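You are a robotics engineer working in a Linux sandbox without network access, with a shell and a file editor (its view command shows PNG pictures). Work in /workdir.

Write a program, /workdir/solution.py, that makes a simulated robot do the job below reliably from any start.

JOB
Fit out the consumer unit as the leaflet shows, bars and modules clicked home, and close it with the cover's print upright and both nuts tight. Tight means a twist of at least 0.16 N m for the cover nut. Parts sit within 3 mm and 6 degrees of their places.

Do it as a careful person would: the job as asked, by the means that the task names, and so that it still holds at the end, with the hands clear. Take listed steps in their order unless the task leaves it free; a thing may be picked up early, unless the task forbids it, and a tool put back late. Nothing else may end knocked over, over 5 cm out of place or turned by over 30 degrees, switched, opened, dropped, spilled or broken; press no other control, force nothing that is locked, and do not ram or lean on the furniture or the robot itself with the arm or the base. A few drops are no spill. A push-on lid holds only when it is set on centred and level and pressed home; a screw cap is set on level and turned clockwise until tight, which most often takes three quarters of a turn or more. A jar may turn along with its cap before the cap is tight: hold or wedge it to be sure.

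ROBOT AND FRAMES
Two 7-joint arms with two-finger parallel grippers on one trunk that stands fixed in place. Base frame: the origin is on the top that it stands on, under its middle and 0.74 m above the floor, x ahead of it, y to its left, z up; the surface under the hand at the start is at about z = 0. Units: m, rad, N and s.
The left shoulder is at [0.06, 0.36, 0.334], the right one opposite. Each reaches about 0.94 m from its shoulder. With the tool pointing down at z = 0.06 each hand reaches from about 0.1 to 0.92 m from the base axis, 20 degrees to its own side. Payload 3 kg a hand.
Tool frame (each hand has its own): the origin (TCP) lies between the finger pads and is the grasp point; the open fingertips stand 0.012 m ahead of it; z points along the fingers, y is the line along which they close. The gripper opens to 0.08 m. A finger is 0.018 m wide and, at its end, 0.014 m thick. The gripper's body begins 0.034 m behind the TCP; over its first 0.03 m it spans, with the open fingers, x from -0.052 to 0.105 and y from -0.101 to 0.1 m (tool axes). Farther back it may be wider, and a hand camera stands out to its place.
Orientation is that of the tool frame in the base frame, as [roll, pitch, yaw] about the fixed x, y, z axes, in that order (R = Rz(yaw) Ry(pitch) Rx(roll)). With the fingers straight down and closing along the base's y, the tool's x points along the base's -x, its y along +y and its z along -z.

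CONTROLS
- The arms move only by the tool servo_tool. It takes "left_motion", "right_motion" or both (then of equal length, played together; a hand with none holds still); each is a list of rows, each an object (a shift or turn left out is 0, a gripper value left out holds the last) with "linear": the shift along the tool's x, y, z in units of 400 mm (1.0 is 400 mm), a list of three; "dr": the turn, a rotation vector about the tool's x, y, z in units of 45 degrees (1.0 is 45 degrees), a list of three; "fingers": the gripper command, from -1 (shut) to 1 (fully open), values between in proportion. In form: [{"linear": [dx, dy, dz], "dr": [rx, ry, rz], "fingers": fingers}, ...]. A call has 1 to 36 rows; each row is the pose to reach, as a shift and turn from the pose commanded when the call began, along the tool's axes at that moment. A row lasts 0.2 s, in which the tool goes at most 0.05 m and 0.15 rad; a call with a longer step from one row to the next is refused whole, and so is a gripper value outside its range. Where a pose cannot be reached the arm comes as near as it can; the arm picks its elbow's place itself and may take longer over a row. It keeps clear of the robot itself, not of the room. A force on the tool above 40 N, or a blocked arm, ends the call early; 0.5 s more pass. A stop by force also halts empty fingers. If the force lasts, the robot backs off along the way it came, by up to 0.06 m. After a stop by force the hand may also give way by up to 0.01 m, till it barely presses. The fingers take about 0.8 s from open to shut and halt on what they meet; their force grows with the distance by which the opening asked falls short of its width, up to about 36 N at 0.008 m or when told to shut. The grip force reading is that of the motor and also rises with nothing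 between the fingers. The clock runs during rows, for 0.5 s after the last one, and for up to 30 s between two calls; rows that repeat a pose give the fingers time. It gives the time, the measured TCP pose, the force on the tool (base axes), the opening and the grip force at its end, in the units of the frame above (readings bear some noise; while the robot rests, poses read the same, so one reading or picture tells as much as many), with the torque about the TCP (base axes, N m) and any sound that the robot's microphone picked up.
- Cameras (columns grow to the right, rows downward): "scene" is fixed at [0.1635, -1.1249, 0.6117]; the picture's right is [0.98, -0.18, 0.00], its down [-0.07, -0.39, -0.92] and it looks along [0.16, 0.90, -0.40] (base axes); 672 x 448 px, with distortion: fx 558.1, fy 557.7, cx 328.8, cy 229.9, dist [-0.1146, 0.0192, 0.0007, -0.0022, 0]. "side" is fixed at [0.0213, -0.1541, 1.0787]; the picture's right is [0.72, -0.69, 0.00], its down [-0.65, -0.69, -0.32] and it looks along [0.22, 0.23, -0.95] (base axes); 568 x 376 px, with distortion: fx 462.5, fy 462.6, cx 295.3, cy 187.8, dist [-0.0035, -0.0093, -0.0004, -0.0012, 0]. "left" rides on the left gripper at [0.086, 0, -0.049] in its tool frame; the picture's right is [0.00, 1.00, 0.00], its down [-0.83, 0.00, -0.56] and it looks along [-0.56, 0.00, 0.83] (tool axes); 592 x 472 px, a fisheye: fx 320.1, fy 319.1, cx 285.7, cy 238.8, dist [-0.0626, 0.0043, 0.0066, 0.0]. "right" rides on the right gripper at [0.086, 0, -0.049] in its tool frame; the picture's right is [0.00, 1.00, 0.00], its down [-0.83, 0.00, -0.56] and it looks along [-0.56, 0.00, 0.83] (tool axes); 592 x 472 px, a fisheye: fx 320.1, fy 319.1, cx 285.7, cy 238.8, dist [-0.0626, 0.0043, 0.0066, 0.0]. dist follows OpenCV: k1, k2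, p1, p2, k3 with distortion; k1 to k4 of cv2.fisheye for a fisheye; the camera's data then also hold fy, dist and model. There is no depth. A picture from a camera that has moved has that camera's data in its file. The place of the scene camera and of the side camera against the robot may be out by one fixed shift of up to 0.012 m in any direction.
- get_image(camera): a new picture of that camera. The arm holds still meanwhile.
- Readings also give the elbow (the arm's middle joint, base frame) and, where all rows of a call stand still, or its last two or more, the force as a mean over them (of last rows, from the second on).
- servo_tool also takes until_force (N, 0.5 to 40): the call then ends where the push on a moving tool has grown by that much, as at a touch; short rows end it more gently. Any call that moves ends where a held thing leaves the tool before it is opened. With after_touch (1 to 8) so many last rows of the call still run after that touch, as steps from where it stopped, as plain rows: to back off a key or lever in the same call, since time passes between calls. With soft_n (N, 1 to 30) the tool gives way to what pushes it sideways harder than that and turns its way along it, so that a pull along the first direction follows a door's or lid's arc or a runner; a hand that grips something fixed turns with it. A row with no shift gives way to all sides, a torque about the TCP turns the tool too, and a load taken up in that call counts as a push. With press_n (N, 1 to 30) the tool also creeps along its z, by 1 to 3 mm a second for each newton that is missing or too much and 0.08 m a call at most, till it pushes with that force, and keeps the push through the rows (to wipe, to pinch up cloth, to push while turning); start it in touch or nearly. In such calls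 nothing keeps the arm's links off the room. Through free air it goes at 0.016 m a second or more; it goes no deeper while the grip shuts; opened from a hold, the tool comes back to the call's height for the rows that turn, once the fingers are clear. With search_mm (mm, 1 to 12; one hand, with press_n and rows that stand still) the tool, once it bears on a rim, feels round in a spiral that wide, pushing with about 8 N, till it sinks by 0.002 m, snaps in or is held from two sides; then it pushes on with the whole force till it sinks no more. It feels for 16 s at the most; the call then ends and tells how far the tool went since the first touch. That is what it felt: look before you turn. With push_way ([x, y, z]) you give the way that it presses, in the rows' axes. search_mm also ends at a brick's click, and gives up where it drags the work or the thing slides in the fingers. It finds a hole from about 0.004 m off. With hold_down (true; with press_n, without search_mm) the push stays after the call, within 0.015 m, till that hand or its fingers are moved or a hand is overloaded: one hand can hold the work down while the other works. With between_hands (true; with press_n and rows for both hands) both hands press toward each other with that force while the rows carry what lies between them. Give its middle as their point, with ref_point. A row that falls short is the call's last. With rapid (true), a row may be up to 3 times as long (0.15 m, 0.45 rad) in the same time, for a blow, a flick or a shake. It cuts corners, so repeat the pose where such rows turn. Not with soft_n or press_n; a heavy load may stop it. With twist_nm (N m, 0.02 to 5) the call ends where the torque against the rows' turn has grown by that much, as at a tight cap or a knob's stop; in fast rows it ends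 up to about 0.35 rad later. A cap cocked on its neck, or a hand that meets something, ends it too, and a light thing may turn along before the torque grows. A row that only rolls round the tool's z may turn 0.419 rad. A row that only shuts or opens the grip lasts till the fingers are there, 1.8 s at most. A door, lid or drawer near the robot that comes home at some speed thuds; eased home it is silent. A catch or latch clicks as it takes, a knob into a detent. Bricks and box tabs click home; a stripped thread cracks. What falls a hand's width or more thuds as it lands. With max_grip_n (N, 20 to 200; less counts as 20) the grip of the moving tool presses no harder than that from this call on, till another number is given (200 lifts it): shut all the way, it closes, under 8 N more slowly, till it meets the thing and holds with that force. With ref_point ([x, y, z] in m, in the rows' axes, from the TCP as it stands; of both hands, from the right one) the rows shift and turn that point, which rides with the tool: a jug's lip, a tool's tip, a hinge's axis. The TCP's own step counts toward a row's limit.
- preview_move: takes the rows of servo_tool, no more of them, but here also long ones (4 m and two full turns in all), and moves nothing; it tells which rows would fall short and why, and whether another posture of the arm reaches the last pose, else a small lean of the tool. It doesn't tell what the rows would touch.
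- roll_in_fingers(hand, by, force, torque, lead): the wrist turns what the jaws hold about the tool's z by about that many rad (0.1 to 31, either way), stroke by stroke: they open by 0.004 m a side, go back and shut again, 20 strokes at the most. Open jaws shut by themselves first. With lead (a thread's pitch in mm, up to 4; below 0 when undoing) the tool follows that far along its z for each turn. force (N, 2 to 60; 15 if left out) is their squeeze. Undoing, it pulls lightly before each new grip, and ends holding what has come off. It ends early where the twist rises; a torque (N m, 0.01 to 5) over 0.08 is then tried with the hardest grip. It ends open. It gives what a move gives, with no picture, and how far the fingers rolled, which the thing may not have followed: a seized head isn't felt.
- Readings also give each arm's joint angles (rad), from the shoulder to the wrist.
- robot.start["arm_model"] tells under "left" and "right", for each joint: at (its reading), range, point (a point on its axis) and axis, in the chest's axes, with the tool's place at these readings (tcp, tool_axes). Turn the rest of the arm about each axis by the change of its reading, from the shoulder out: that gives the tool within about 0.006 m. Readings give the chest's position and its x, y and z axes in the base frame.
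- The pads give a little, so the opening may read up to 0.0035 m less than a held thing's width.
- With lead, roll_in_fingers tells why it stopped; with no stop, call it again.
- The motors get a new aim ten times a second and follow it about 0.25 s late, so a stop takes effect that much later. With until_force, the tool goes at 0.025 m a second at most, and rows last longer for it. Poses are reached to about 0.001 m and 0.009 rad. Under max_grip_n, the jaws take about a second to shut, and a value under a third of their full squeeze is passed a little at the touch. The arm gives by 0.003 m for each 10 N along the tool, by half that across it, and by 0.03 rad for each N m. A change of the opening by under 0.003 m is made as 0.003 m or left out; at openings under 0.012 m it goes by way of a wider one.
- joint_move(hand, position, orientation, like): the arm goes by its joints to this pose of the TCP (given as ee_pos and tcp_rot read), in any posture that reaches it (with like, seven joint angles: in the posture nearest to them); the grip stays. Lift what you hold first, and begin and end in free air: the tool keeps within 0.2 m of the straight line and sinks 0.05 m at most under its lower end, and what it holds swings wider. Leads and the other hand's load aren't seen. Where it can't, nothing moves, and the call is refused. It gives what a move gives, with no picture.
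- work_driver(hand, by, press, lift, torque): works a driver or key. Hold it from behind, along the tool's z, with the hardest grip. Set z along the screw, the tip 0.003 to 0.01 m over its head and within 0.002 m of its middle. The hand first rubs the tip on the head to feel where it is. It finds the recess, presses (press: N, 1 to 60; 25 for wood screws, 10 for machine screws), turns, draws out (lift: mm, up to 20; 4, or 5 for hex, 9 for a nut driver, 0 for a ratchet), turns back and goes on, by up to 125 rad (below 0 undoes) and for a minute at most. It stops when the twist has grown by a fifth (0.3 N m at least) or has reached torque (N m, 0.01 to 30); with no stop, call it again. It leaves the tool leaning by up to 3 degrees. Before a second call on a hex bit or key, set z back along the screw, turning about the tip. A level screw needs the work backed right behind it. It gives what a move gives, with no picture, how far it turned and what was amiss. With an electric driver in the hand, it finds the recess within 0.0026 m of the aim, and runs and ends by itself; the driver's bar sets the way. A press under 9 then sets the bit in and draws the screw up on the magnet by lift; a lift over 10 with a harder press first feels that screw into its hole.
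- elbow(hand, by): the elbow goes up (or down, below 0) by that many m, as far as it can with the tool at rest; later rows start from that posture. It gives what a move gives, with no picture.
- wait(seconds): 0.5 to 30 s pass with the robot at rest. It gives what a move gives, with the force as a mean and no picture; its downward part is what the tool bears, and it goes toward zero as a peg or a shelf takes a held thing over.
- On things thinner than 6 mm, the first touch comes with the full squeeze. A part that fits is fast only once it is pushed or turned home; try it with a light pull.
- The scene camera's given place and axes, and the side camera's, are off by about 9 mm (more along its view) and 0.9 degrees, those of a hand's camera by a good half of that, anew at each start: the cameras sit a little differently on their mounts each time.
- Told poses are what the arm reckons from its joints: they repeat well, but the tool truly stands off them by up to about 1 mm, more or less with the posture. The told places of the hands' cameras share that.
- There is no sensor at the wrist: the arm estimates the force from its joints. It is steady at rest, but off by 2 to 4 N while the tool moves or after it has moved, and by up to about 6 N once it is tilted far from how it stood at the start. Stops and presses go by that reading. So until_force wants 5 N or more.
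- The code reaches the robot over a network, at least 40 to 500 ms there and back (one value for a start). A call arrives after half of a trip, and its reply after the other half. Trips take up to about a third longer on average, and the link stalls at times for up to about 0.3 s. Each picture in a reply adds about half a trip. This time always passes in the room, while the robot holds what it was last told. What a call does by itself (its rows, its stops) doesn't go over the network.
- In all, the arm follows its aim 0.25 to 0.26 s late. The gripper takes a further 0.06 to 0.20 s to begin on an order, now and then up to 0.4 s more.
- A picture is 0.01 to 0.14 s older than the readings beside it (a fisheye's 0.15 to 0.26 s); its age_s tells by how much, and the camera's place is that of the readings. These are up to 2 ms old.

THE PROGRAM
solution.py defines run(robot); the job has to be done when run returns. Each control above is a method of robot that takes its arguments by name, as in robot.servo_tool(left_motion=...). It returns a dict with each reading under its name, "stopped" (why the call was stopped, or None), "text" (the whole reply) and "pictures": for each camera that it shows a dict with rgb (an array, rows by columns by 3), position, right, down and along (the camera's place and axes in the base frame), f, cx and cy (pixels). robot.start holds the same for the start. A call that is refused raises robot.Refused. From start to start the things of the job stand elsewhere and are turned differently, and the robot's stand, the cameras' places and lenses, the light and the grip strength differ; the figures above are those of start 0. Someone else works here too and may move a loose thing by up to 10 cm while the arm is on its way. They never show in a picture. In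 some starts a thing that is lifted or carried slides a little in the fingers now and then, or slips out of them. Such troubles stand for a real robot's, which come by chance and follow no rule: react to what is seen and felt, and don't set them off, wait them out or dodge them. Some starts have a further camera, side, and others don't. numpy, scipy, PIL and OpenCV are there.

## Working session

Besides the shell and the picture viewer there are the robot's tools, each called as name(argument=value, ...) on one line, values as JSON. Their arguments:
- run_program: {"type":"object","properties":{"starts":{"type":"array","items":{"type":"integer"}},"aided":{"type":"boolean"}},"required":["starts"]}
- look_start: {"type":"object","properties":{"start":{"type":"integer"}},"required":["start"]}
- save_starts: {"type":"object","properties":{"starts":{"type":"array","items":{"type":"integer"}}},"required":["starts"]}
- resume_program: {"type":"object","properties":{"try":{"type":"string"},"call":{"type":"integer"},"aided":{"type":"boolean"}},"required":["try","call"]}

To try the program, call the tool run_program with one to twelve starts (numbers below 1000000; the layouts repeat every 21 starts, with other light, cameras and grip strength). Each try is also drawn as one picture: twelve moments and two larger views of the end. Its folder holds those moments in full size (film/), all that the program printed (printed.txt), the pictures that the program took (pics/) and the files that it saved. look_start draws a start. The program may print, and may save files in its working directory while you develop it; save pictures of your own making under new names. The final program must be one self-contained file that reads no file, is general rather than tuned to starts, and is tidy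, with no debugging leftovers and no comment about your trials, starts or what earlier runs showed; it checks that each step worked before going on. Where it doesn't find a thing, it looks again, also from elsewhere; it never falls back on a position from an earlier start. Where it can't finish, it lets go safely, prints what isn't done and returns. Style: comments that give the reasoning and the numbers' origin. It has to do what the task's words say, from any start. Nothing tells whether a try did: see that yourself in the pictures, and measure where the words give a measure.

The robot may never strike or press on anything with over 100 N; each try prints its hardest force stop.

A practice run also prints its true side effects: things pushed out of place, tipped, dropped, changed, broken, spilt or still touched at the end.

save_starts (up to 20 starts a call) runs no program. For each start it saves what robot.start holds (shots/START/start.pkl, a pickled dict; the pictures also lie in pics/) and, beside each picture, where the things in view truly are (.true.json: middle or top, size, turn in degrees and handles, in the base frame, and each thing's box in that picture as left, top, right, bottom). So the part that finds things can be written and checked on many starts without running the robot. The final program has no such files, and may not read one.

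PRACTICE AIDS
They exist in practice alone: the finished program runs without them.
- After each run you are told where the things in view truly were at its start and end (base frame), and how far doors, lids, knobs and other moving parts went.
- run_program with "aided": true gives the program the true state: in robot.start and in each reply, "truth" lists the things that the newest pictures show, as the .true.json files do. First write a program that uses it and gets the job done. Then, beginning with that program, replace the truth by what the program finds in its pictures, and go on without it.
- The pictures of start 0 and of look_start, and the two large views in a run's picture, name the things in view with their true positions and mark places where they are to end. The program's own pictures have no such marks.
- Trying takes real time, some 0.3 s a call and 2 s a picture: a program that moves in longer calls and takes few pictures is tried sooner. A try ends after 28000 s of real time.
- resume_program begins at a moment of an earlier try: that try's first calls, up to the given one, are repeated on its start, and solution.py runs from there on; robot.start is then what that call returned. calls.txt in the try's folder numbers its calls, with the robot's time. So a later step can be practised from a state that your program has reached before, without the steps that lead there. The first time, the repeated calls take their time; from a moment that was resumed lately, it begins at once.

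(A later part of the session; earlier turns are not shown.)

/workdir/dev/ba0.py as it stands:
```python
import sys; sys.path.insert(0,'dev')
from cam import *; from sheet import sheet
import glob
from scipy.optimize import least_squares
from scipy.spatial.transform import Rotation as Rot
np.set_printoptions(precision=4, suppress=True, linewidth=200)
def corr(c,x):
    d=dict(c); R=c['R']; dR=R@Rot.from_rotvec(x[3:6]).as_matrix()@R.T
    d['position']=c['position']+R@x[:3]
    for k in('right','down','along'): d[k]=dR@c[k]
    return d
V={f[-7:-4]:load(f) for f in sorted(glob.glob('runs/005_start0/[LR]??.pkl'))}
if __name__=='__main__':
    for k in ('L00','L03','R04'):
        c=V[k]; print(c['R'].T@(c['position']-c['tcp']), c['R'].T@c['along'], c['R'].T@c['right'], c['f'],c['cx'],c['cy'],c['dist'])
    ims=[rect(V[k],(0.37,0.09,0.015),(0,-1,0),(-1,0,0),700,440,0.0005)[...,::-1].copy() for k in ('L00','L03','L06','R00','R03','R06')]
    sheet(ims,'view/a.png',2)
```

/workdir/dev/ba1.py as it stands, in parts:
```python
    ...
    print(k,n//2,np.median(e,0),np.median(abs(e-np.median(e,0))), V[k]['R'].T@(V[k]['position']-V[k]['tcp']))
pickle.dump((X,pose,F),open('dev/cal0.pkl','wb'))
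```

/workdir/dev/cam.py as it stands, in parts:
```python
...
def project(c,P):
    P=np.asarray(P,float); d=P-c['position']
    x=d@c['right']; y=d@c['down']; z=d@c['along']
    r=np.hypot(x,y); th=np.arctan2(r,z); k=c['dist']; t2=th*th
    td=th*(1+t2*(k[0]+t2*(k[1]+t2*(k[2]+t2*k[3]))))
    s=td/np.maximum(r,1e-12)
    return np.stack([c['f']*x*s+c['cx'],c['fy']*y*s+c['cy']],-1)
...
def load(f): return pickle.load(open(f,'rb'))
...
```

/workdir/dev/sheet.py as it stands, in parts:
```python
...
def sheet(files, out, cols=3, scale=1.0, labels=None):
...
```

View /workdir/view/a.png

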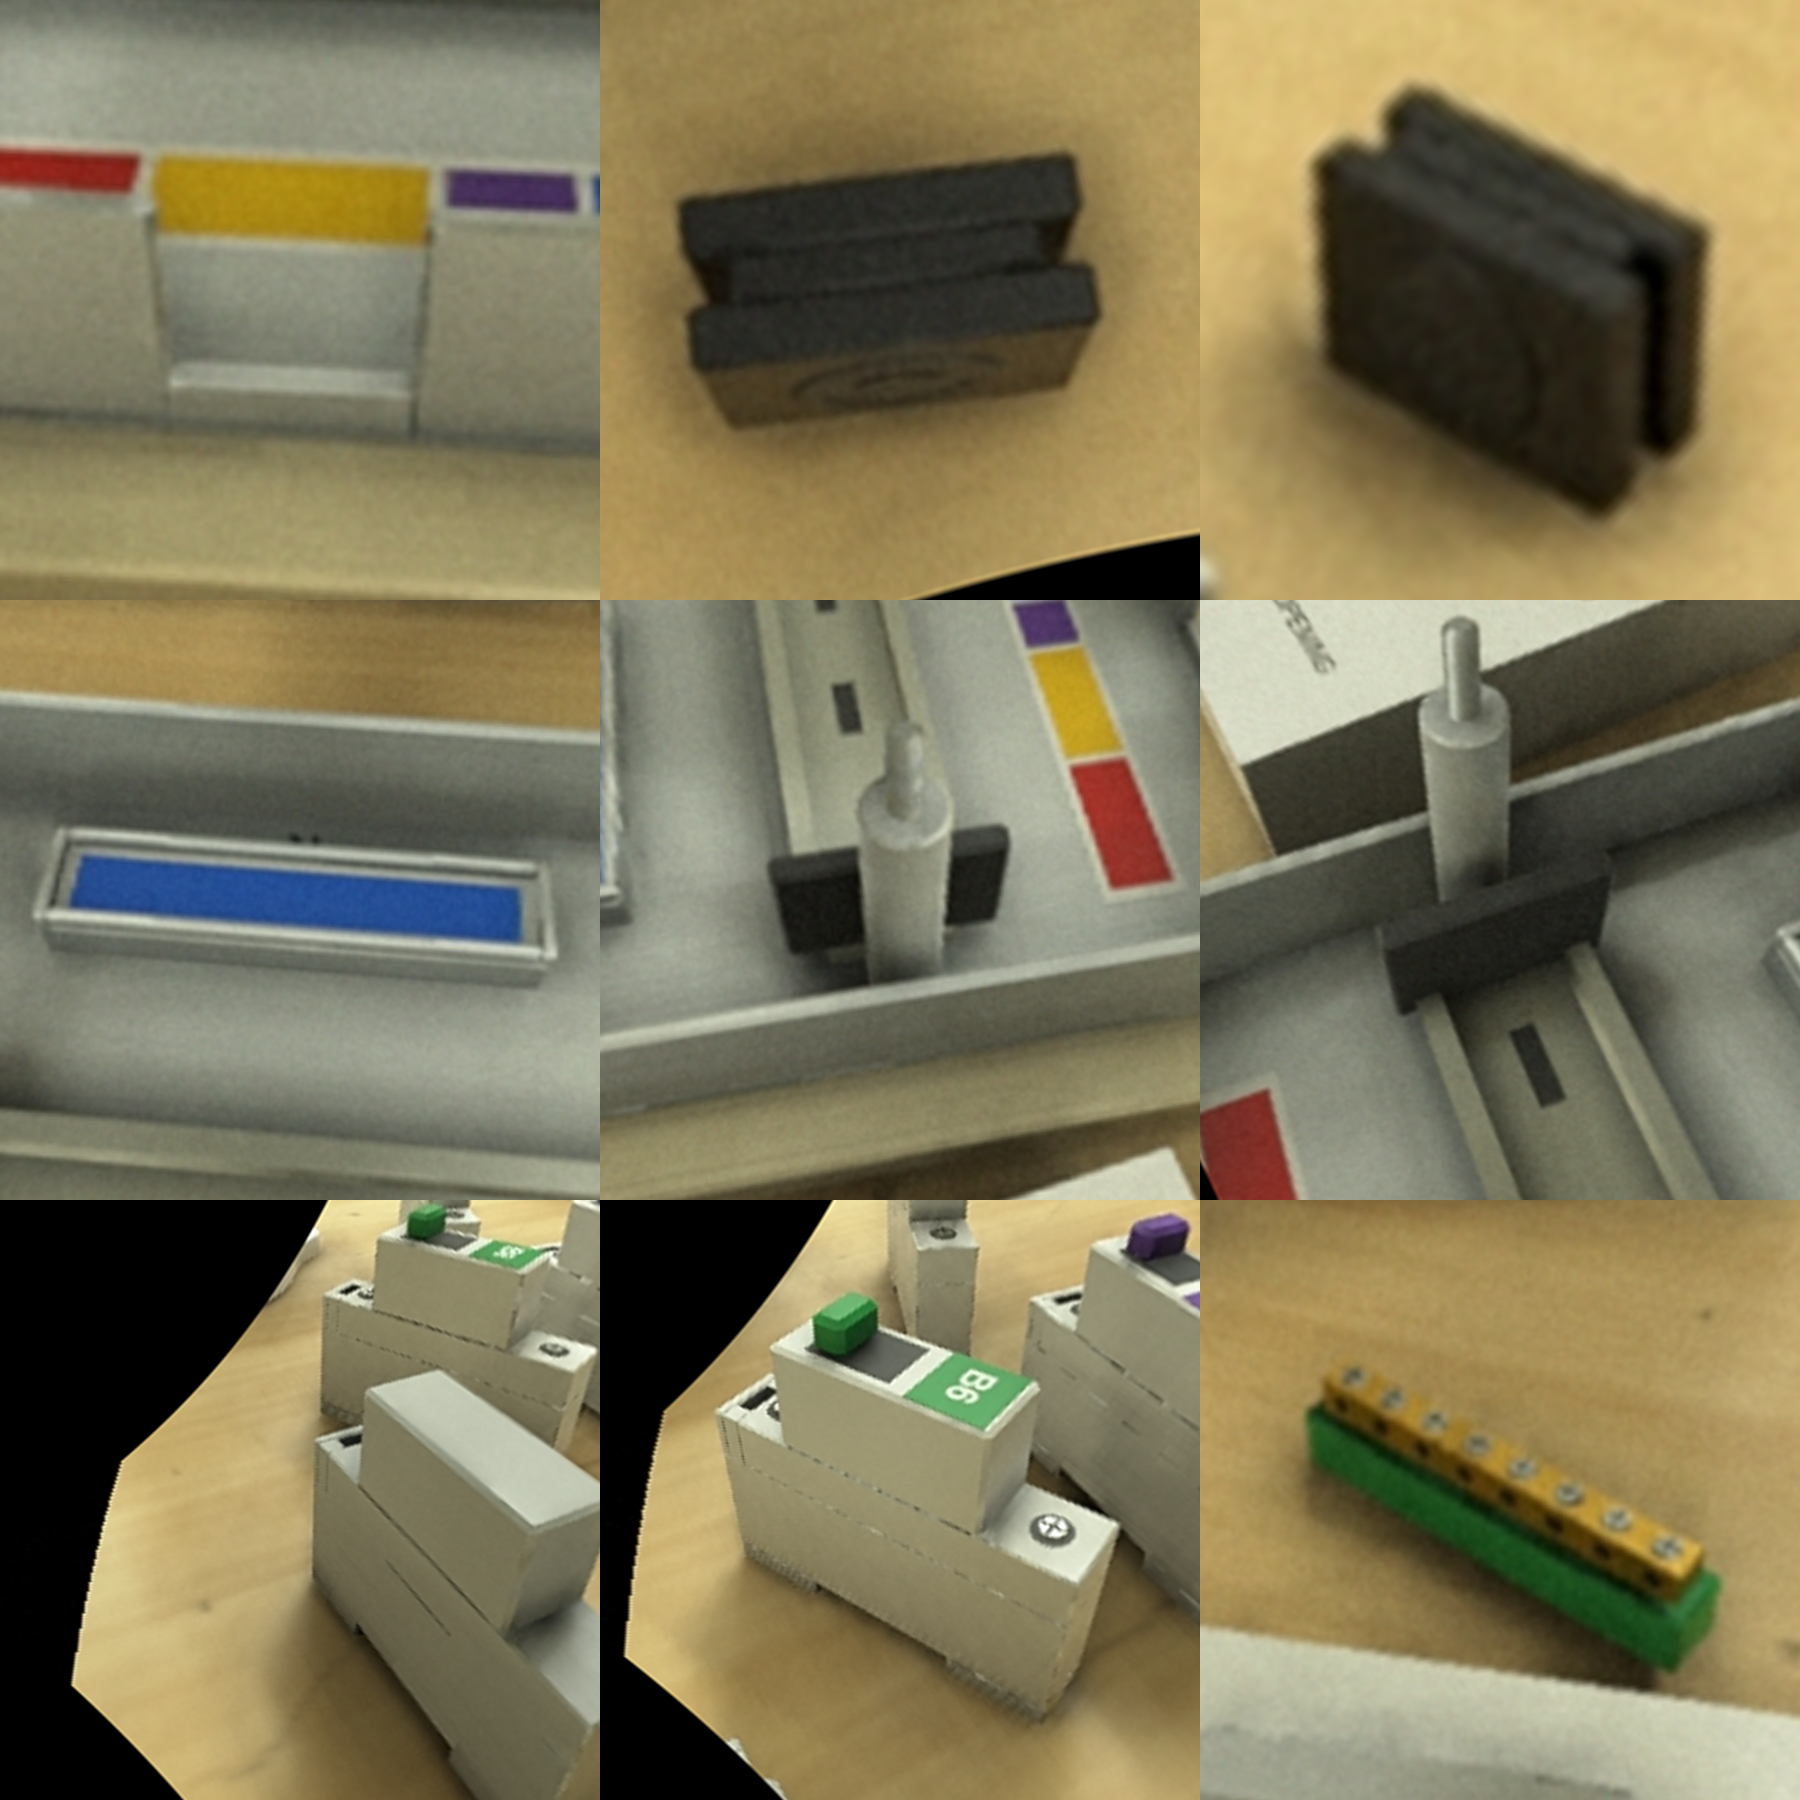

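View /workdir/view/b.png

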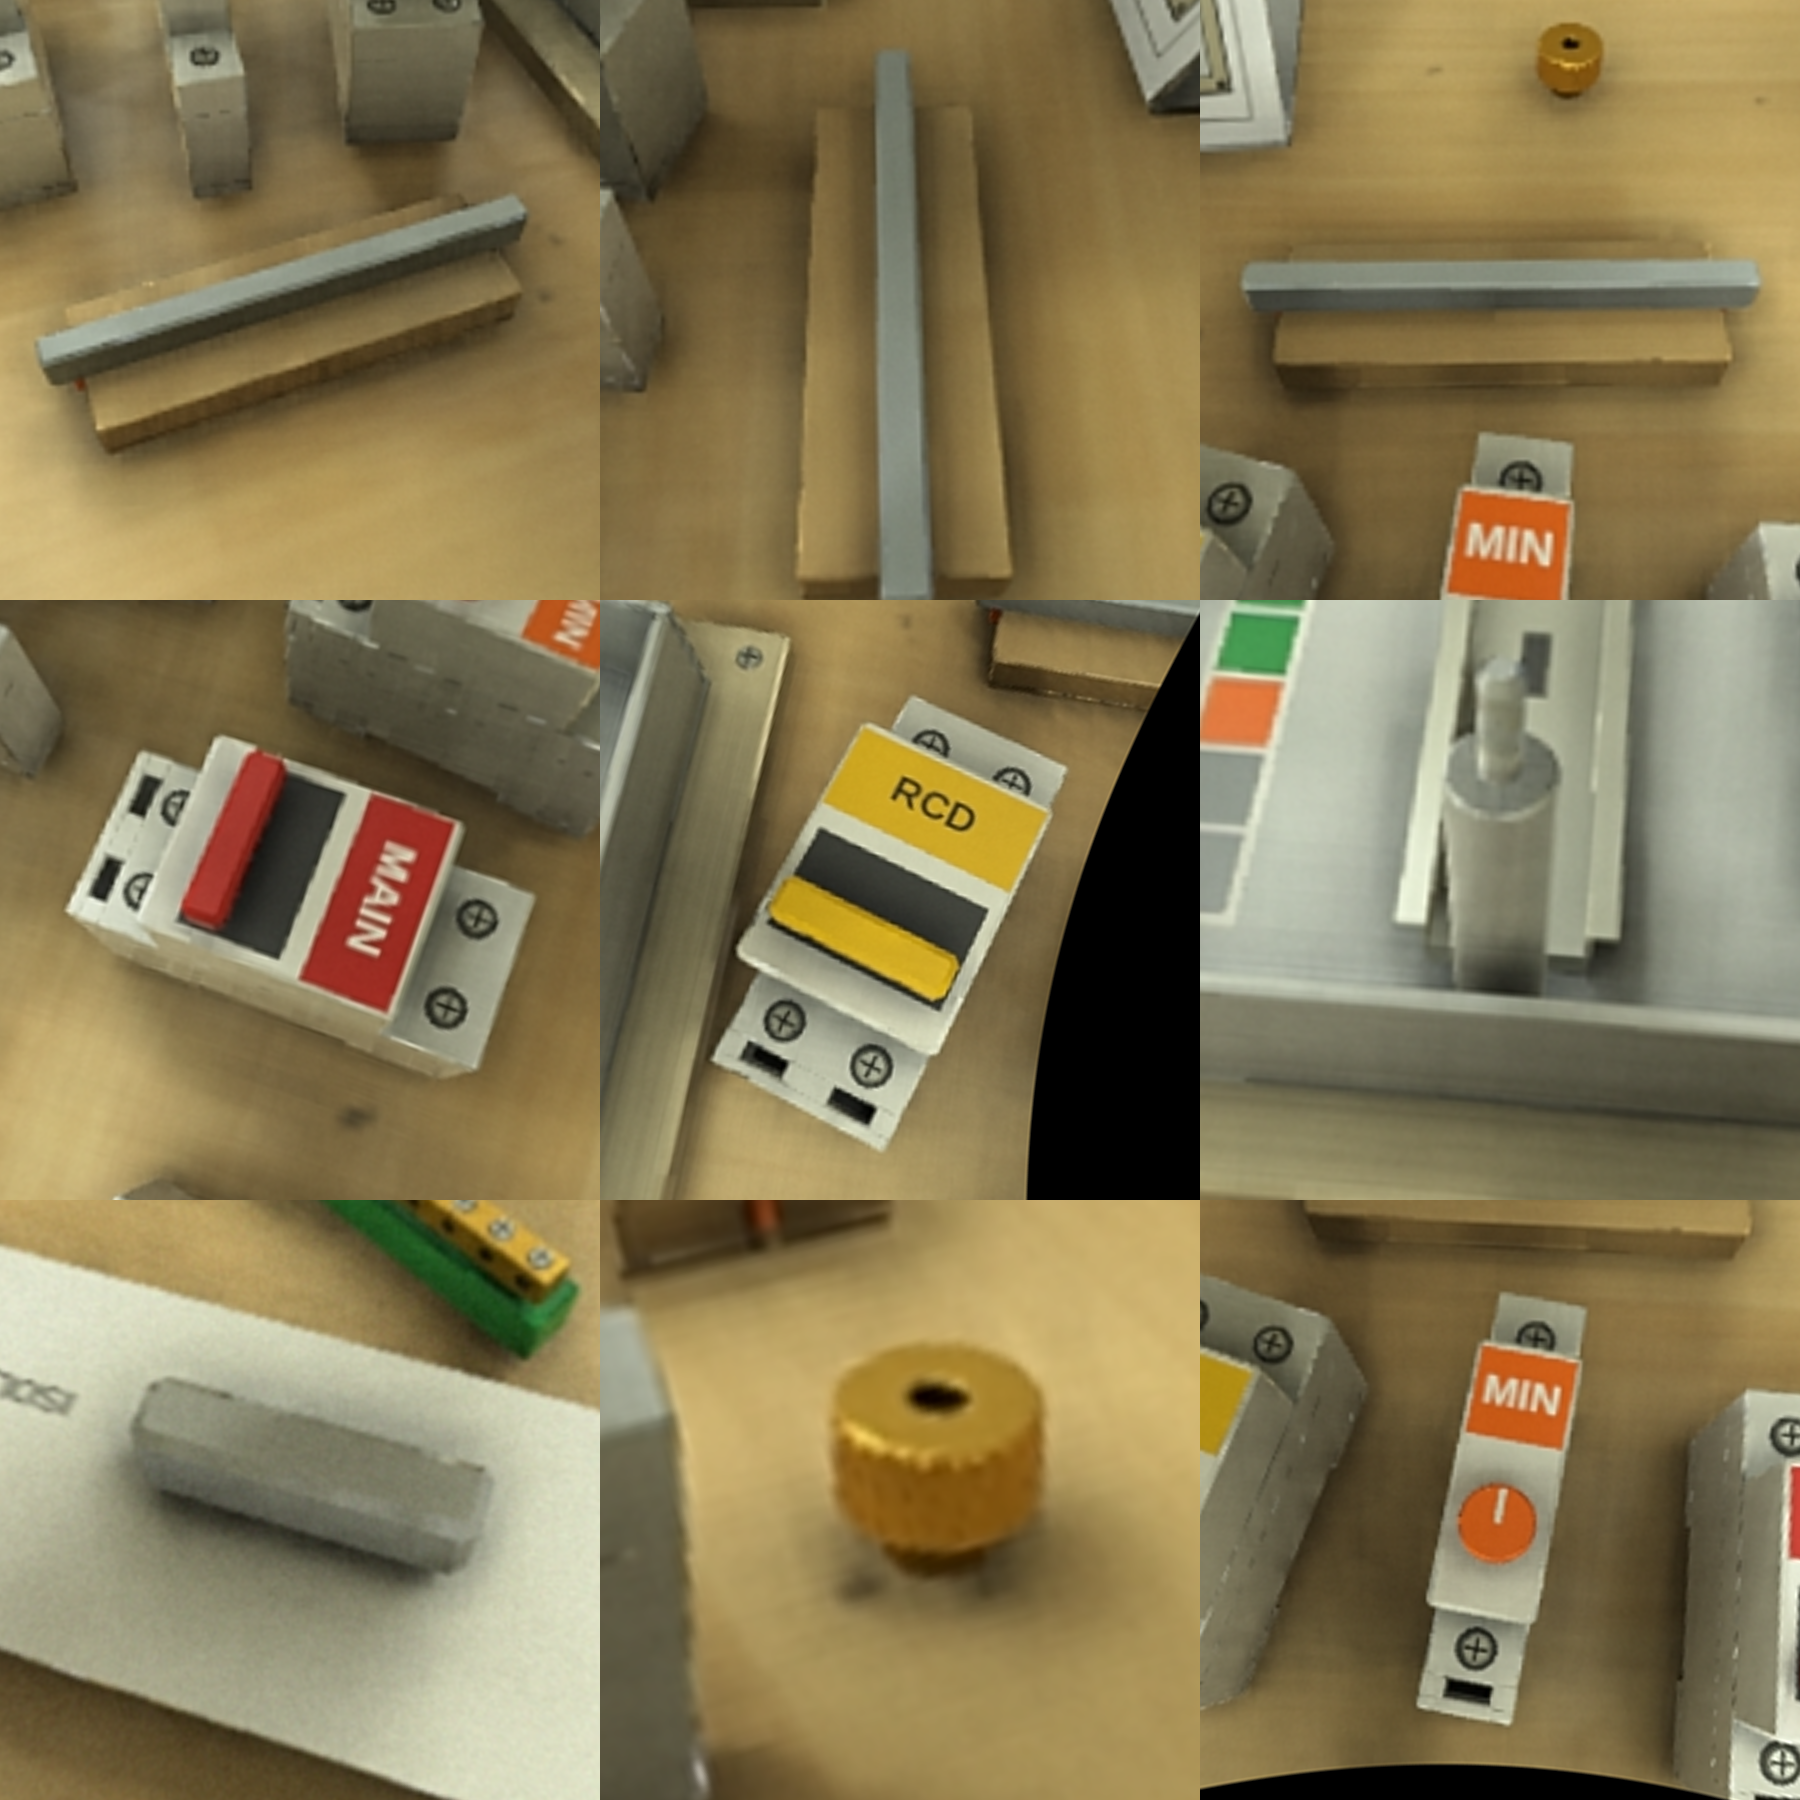

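```bash
cd /workdir; cat > dev/meas.py <<'E'
import sys; sys.path.insert(0,'dev')
from ba0 import *; from zoom import *
X,pose,F=load('dev/cal0.pkl')
C={k:corr(v,X[k[0]]) for k,v in V.items()}
def frame(x,y,yaw):
    a=np.radians(yaw); return np.array([x,y,0.]),np.array([[np.cos(a),-np.sin(a),0],[np.sin(a),np.cos(a),0],[0,0,1]])
def grid(c,fr,plane,val,ar,br,px=600,step=5):
    """plane: 'x','y','z' fixed at val (mm); ar, br ranges in mm of the two other axes"""
    o,R=fr; ax='xyz'.index(plane); oth=[i for i in range(3) if i!=ax]
    res=max(ar[1]-ar[0],br[1]-br[0])/px
    a=np.arange(ar[0],ar[1],res); b=np.arange(br[1],br[0],-res)
    A,B=np.meshgrid(a,b); P=np.zeros(A.shape+(3,)); P[...,ax]=val; P[...,oth[0]]=A; P[...,oth[1]]=B
    uv=project(c,P/1000@R.T+o).astype(np.float32)
    im=cv2.remap(c['rgb'],uv[...,0],uv[...,1],cv2.INTER_CUBIC)[...,::-1].copy()
    for g in np.arange(np.ceil(ar[0]/step)*step,ar[1],step):
        for k in np.arange(np.ceil(br[0]/step)*step,br[1],step):
            cv2.circle(im,(int(round((g-ar[0])/res)),int(round((br[1]-k)/res))),1,(255,0,255) if g%(2*step) or k%(2*step) else (0,0,255),-1)
        if g%(2*step)==0: cv2.putText(im,str(int(g)),(int((g-ar[0])/res)-10,im.shape[0]-4),0,0.4,(255,0,0),1)
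    for k in np.arange(np.ceil(br[0]/step/2)*step*2,br[1],2*step): cv2.putText(im,str(int(k)),(0,int((br[1]-k)/res)+4),0,0.4,(255,0,0),1)
    return im
U=frame(0.3601,0.1004,-90)
E
python3 - <<'E'
import sys; sys.path.insert(0,'dev')
from meas import *
sheet([grid(C['L10'],U,'y',-90,(-95,-25),(0,60)),grid(C['L07'],U,'y',-87,(-95,-25),(0,60)),grid(C['L00'],U,'z',40,(-95,-25),(-110,-60)),
grid(C['L12'],U,'y',0,(-160,-90),(30,100)),grid(C['L01'],U,'y',0,(-160,-90),(30,100)),grid(C['L08'],U,'x',-131,(-35,35),(30,100)),
grid(C['L12'],U,'z',28,(-115,-5),(40,85)),grid(C['L09'],U,'z',27,(60,150),(-45,45)),grid(C['R07'],U,'x',-117,(-35,35),(10,70))],'view/a.png',3)
E
```

```text
(no output)
```

View /workdir/view/a.png

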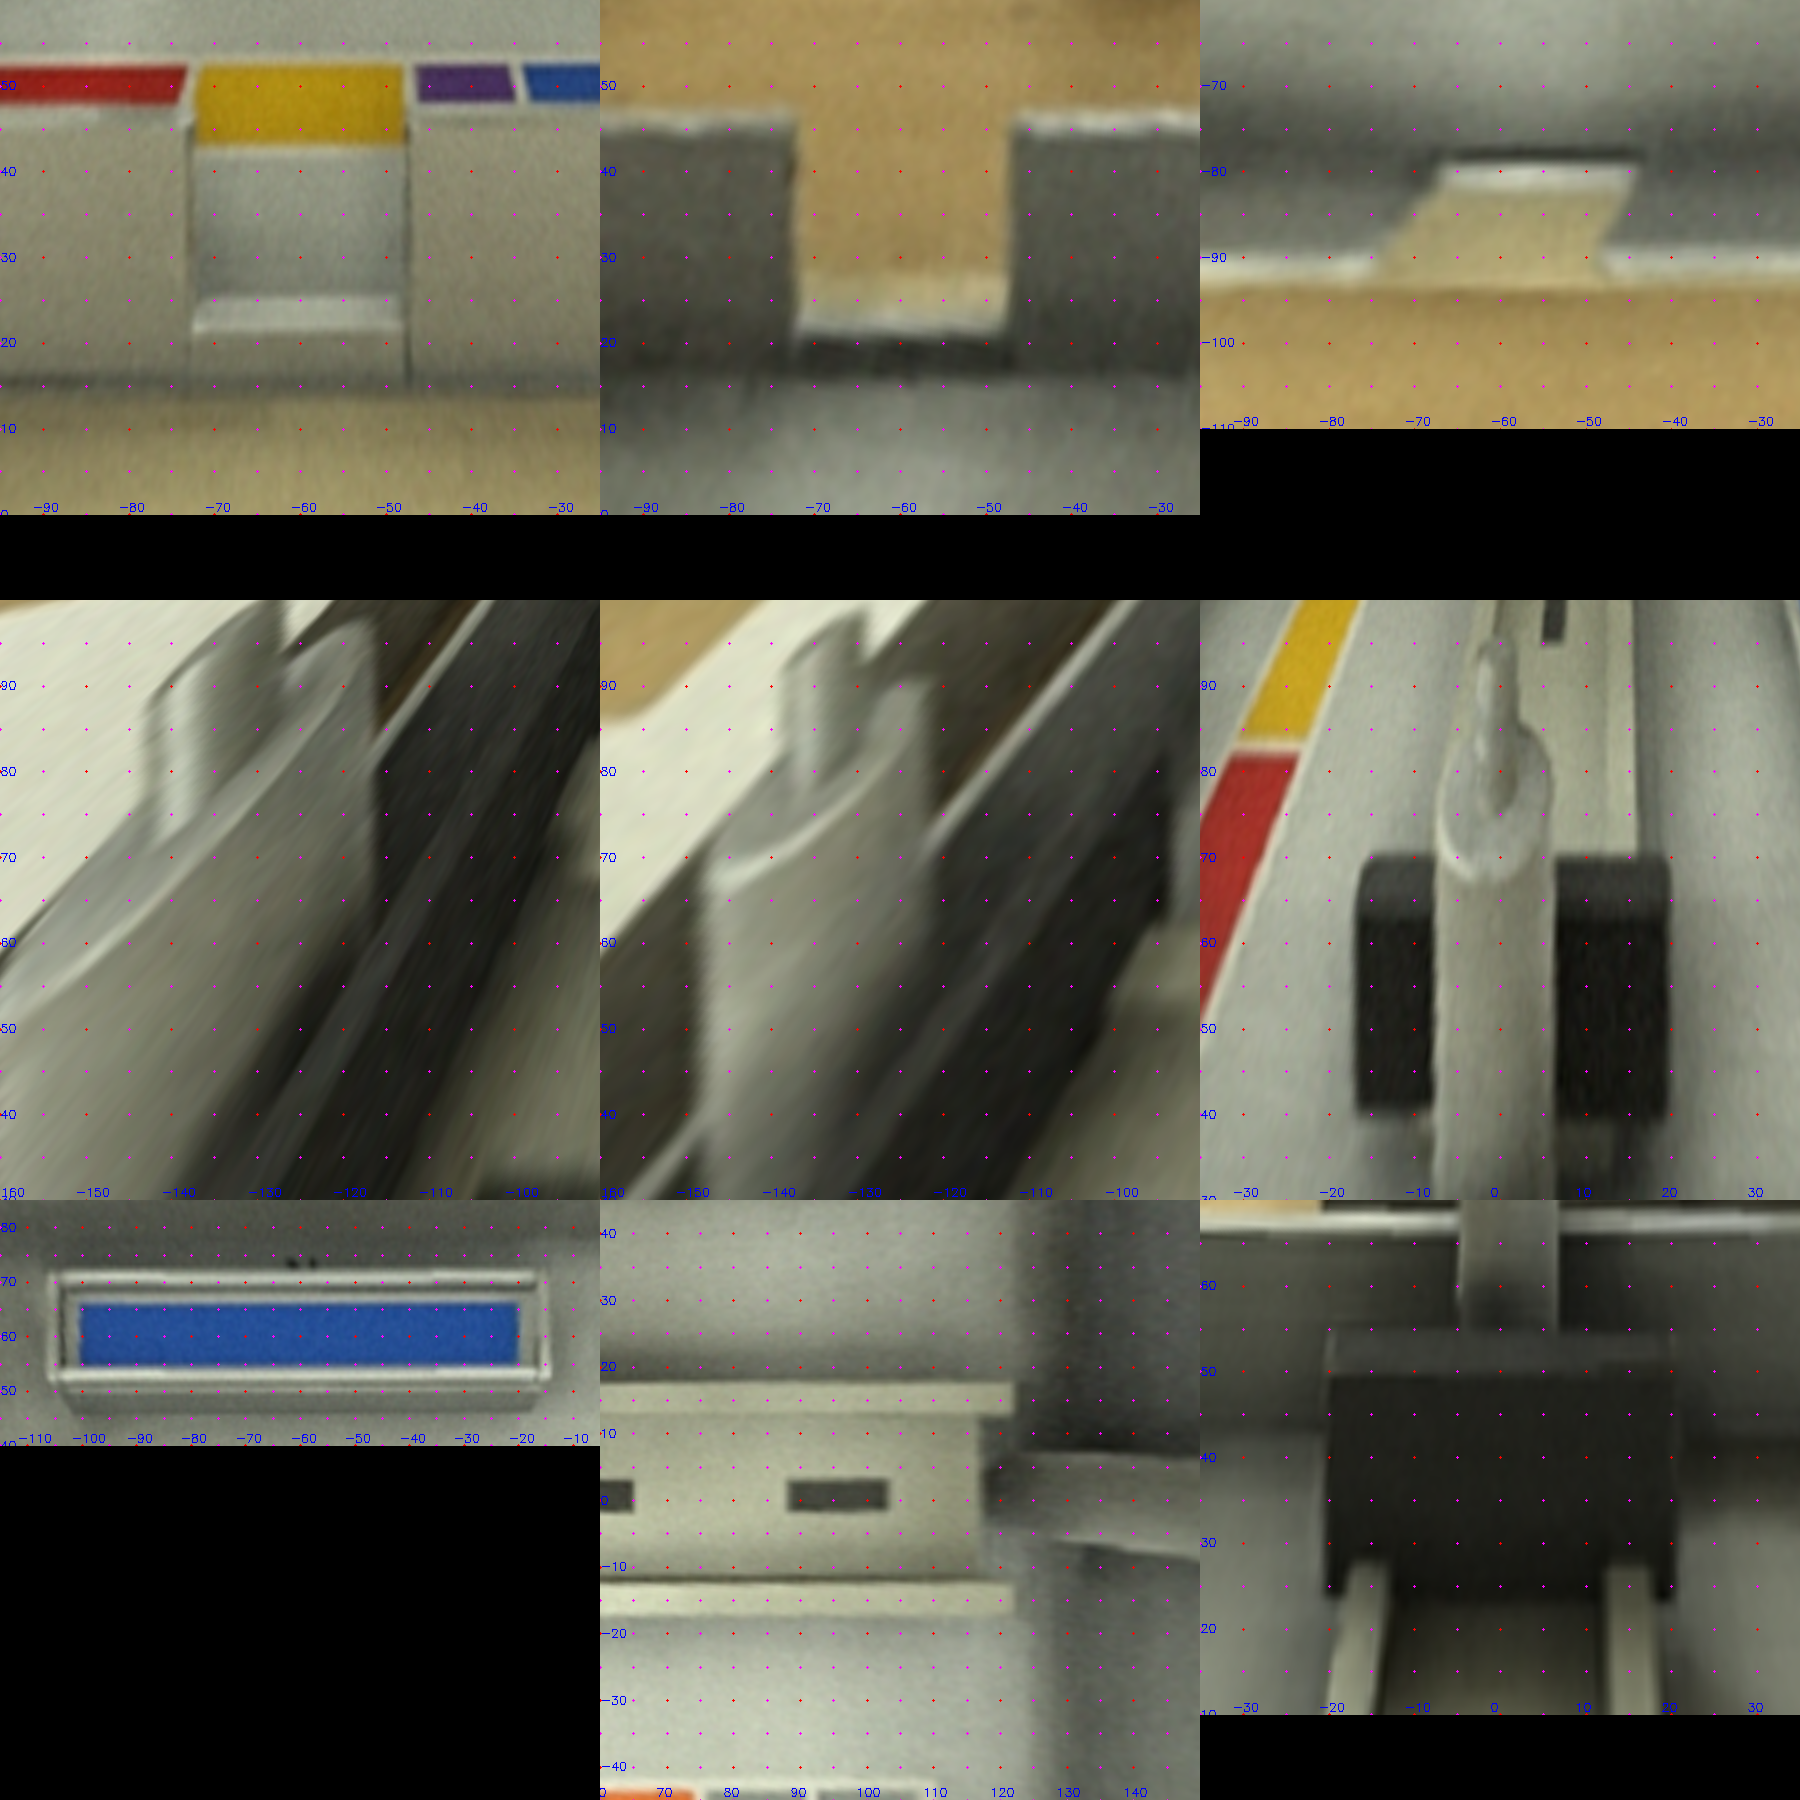

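```bash
cd /workdir; python3 - <<'E'
import sys; sys.path.insert(0,'dev')
from meas import *
G=frame(0.25,-0.321,-65); Rd=frame(0.376,-0.231,-92); Y=frame(0.394,-0.103,-107); B=frame(0.402,-0.306,-99); T=frame(0.393,-0.168,-98)
sheet([grid(C['R12'],G,'x',9,(-50,50),(-10,90)),grid(C['R11'],B,'x',9,(-50,50),(-10,90)),grid(C['R13'],Rd,'x',18,(-50,50),(-10,90)),
grid(C['R10'],Rd,'z',66,(-30,30),(-30,30)),grid(C['R10'],Rd,'z',44,(-45,45),(-45,45)),grid(C['R14'],T,'z',44,(-45,45),(-45,45)),
grid(C['R14'],T,'z',66,(-30,30),(-30,30)),grid(C['R18'],T,'z',44,(-45,45),(-45,45)),grid(C['R12'],G,'z',66,(-30,30),(-30,30))],'view/a.png',3)
E
```

```text
(no output)
```

View /workdir/view/a.png

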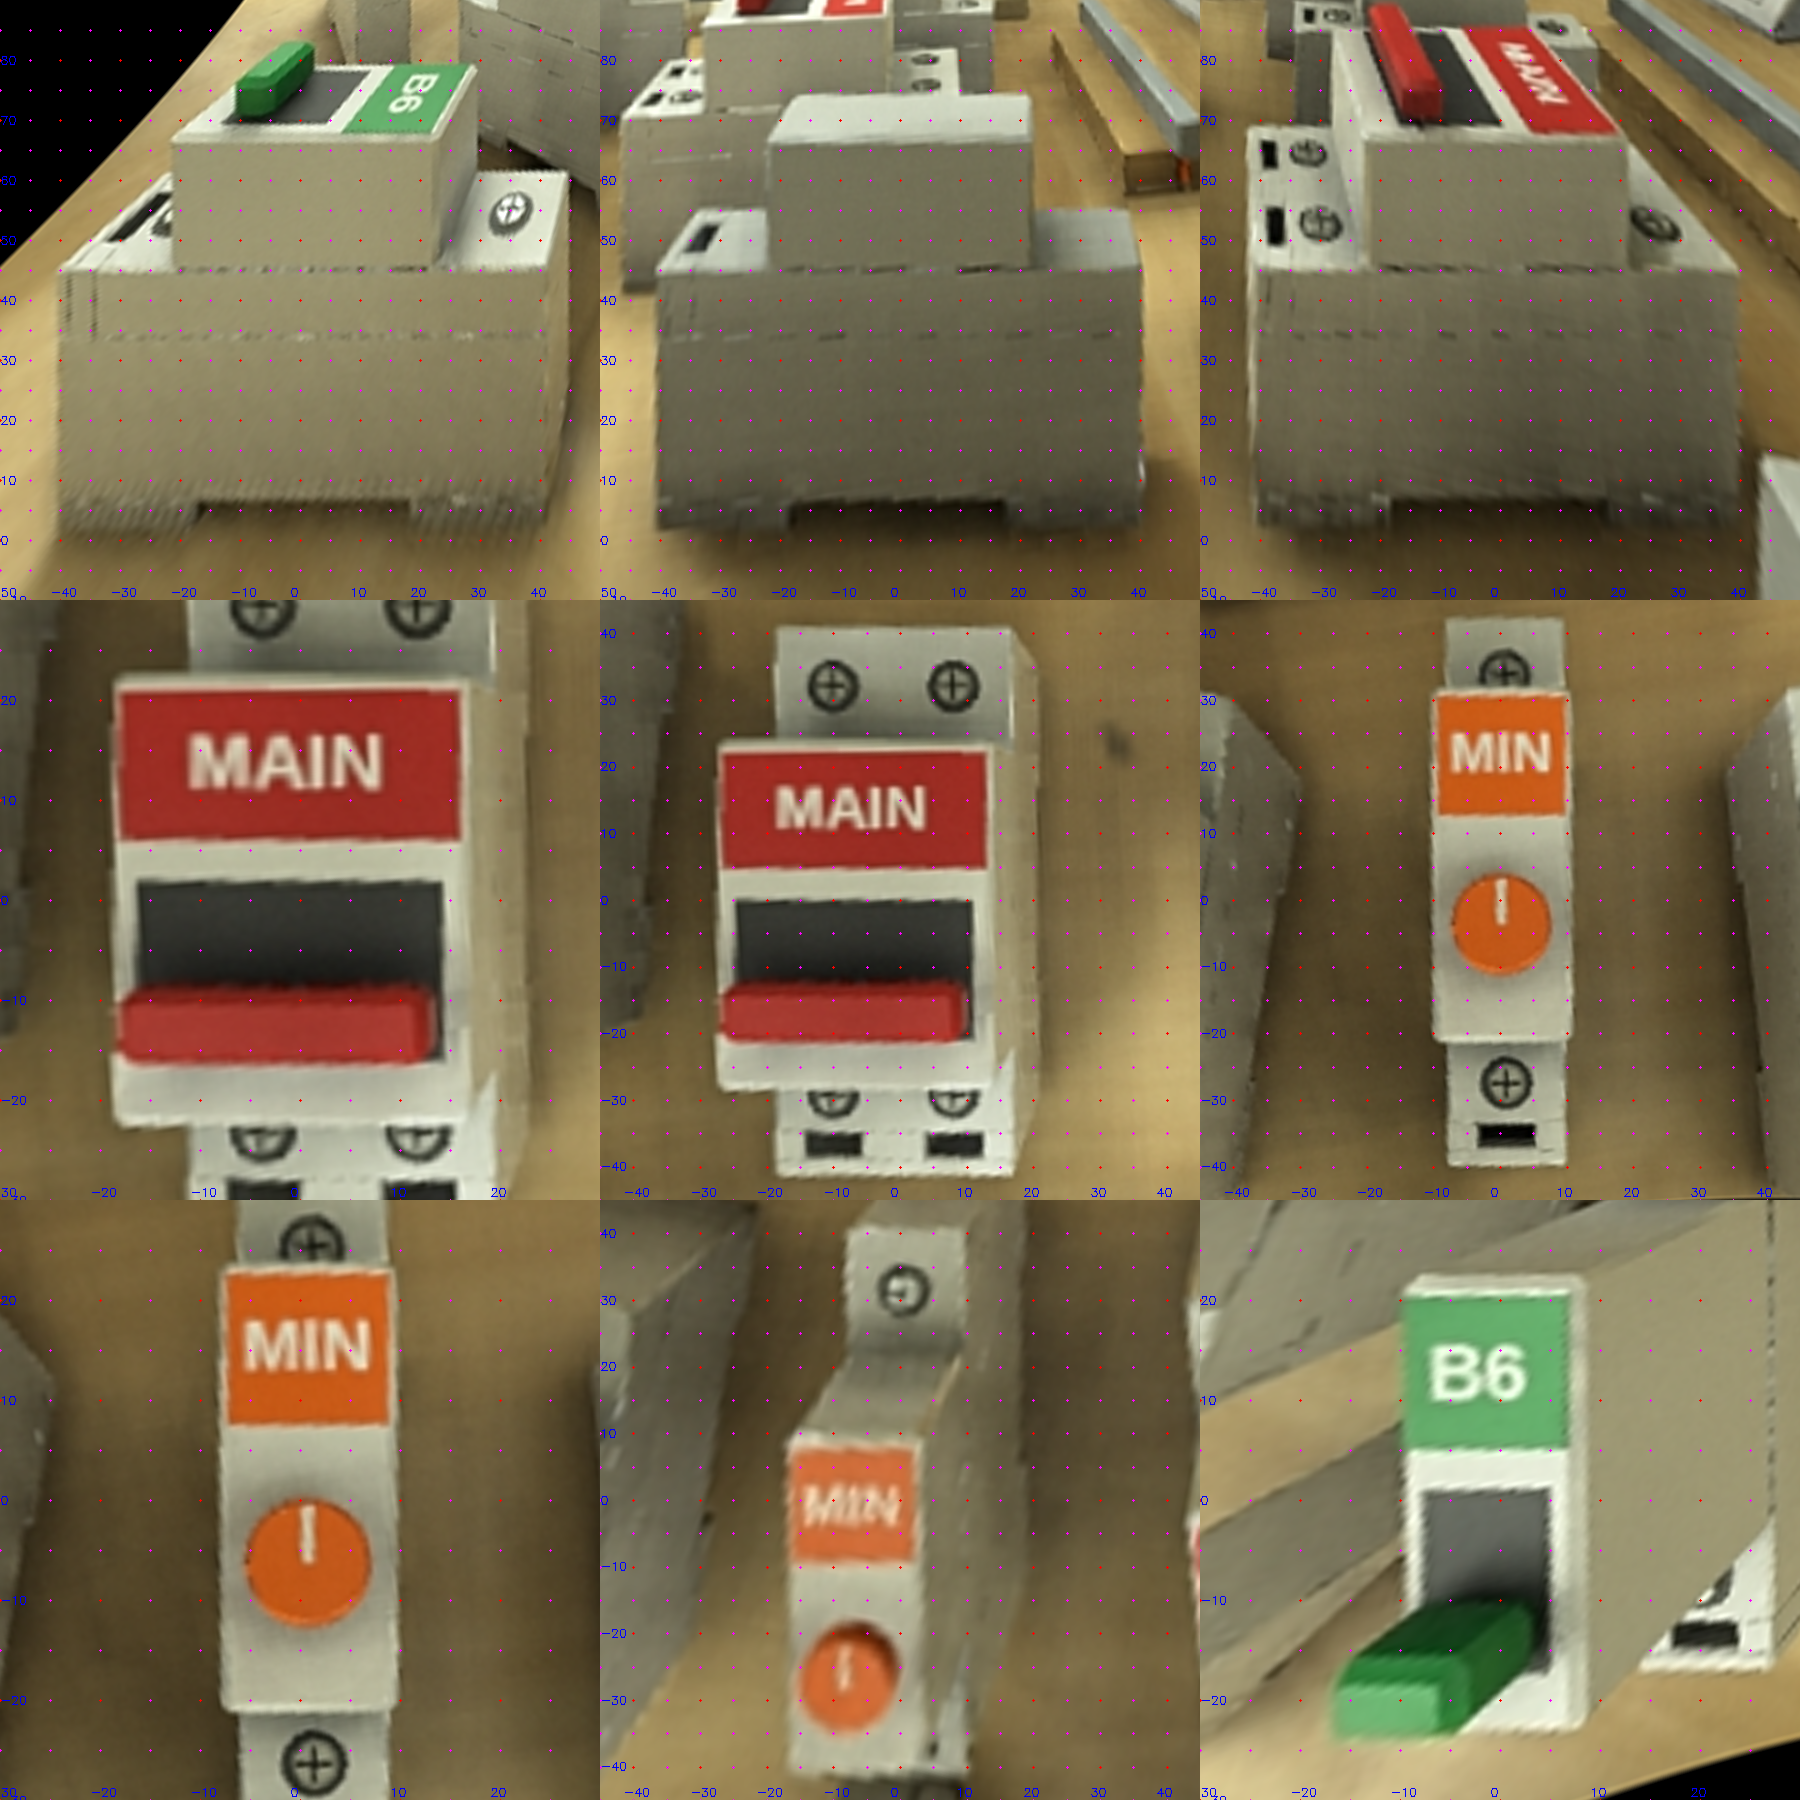

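```bash
cd /workdir; python3 - <<'E'
import sys; sys.path.insert(0,'dev')
from meas import *
K=frame(0.396,0.43,-83); Eb=frame(0.252,0.406,-110); I=frame(0.208,0.014,-101); Cb=frame(0.485,-0.17,-90)
sheet([grid(C['L13'],K,'z',36,(-155,155),(-100,100),900,10),grid(C['L17'],K,'z',36,(-155,155),(-100,100),900,10),
grid(C['L15'],K,'z',36,(-155,-55),(-80,30),600,5),grid(C['L16'],K,'z',36,(75,155),(-40,40),600,5)],'view/a.png',2)
sheet([grid(C['L20'],K,'z',56,(-35,35),(-80,-30)),grid(C['L13'],K,'z',56,(-35,35),(-80,-30)),grid(C['L15'],K,'z',56,(-35,35),(-80,80)),
grid(C['L18'],Eb,'z',22,(-50,50),(-20,20)),grid(C['L18'],Eb,'y',7,(-50,50),(-10,40)),grid(C['L13'],Eb,'z',22,(-50,50),(-20,20)),
grid(C['L11'],I,'z',24,(-20,20),(-15,15)),grid(C['R15'],Cb,'z',26,(-70,70),(-20,20)),grid(C['R11'],Cb,'x',62,(-20,20),(0,40)),
],'view/b.png',3)
E
```

```text
(no output)
```

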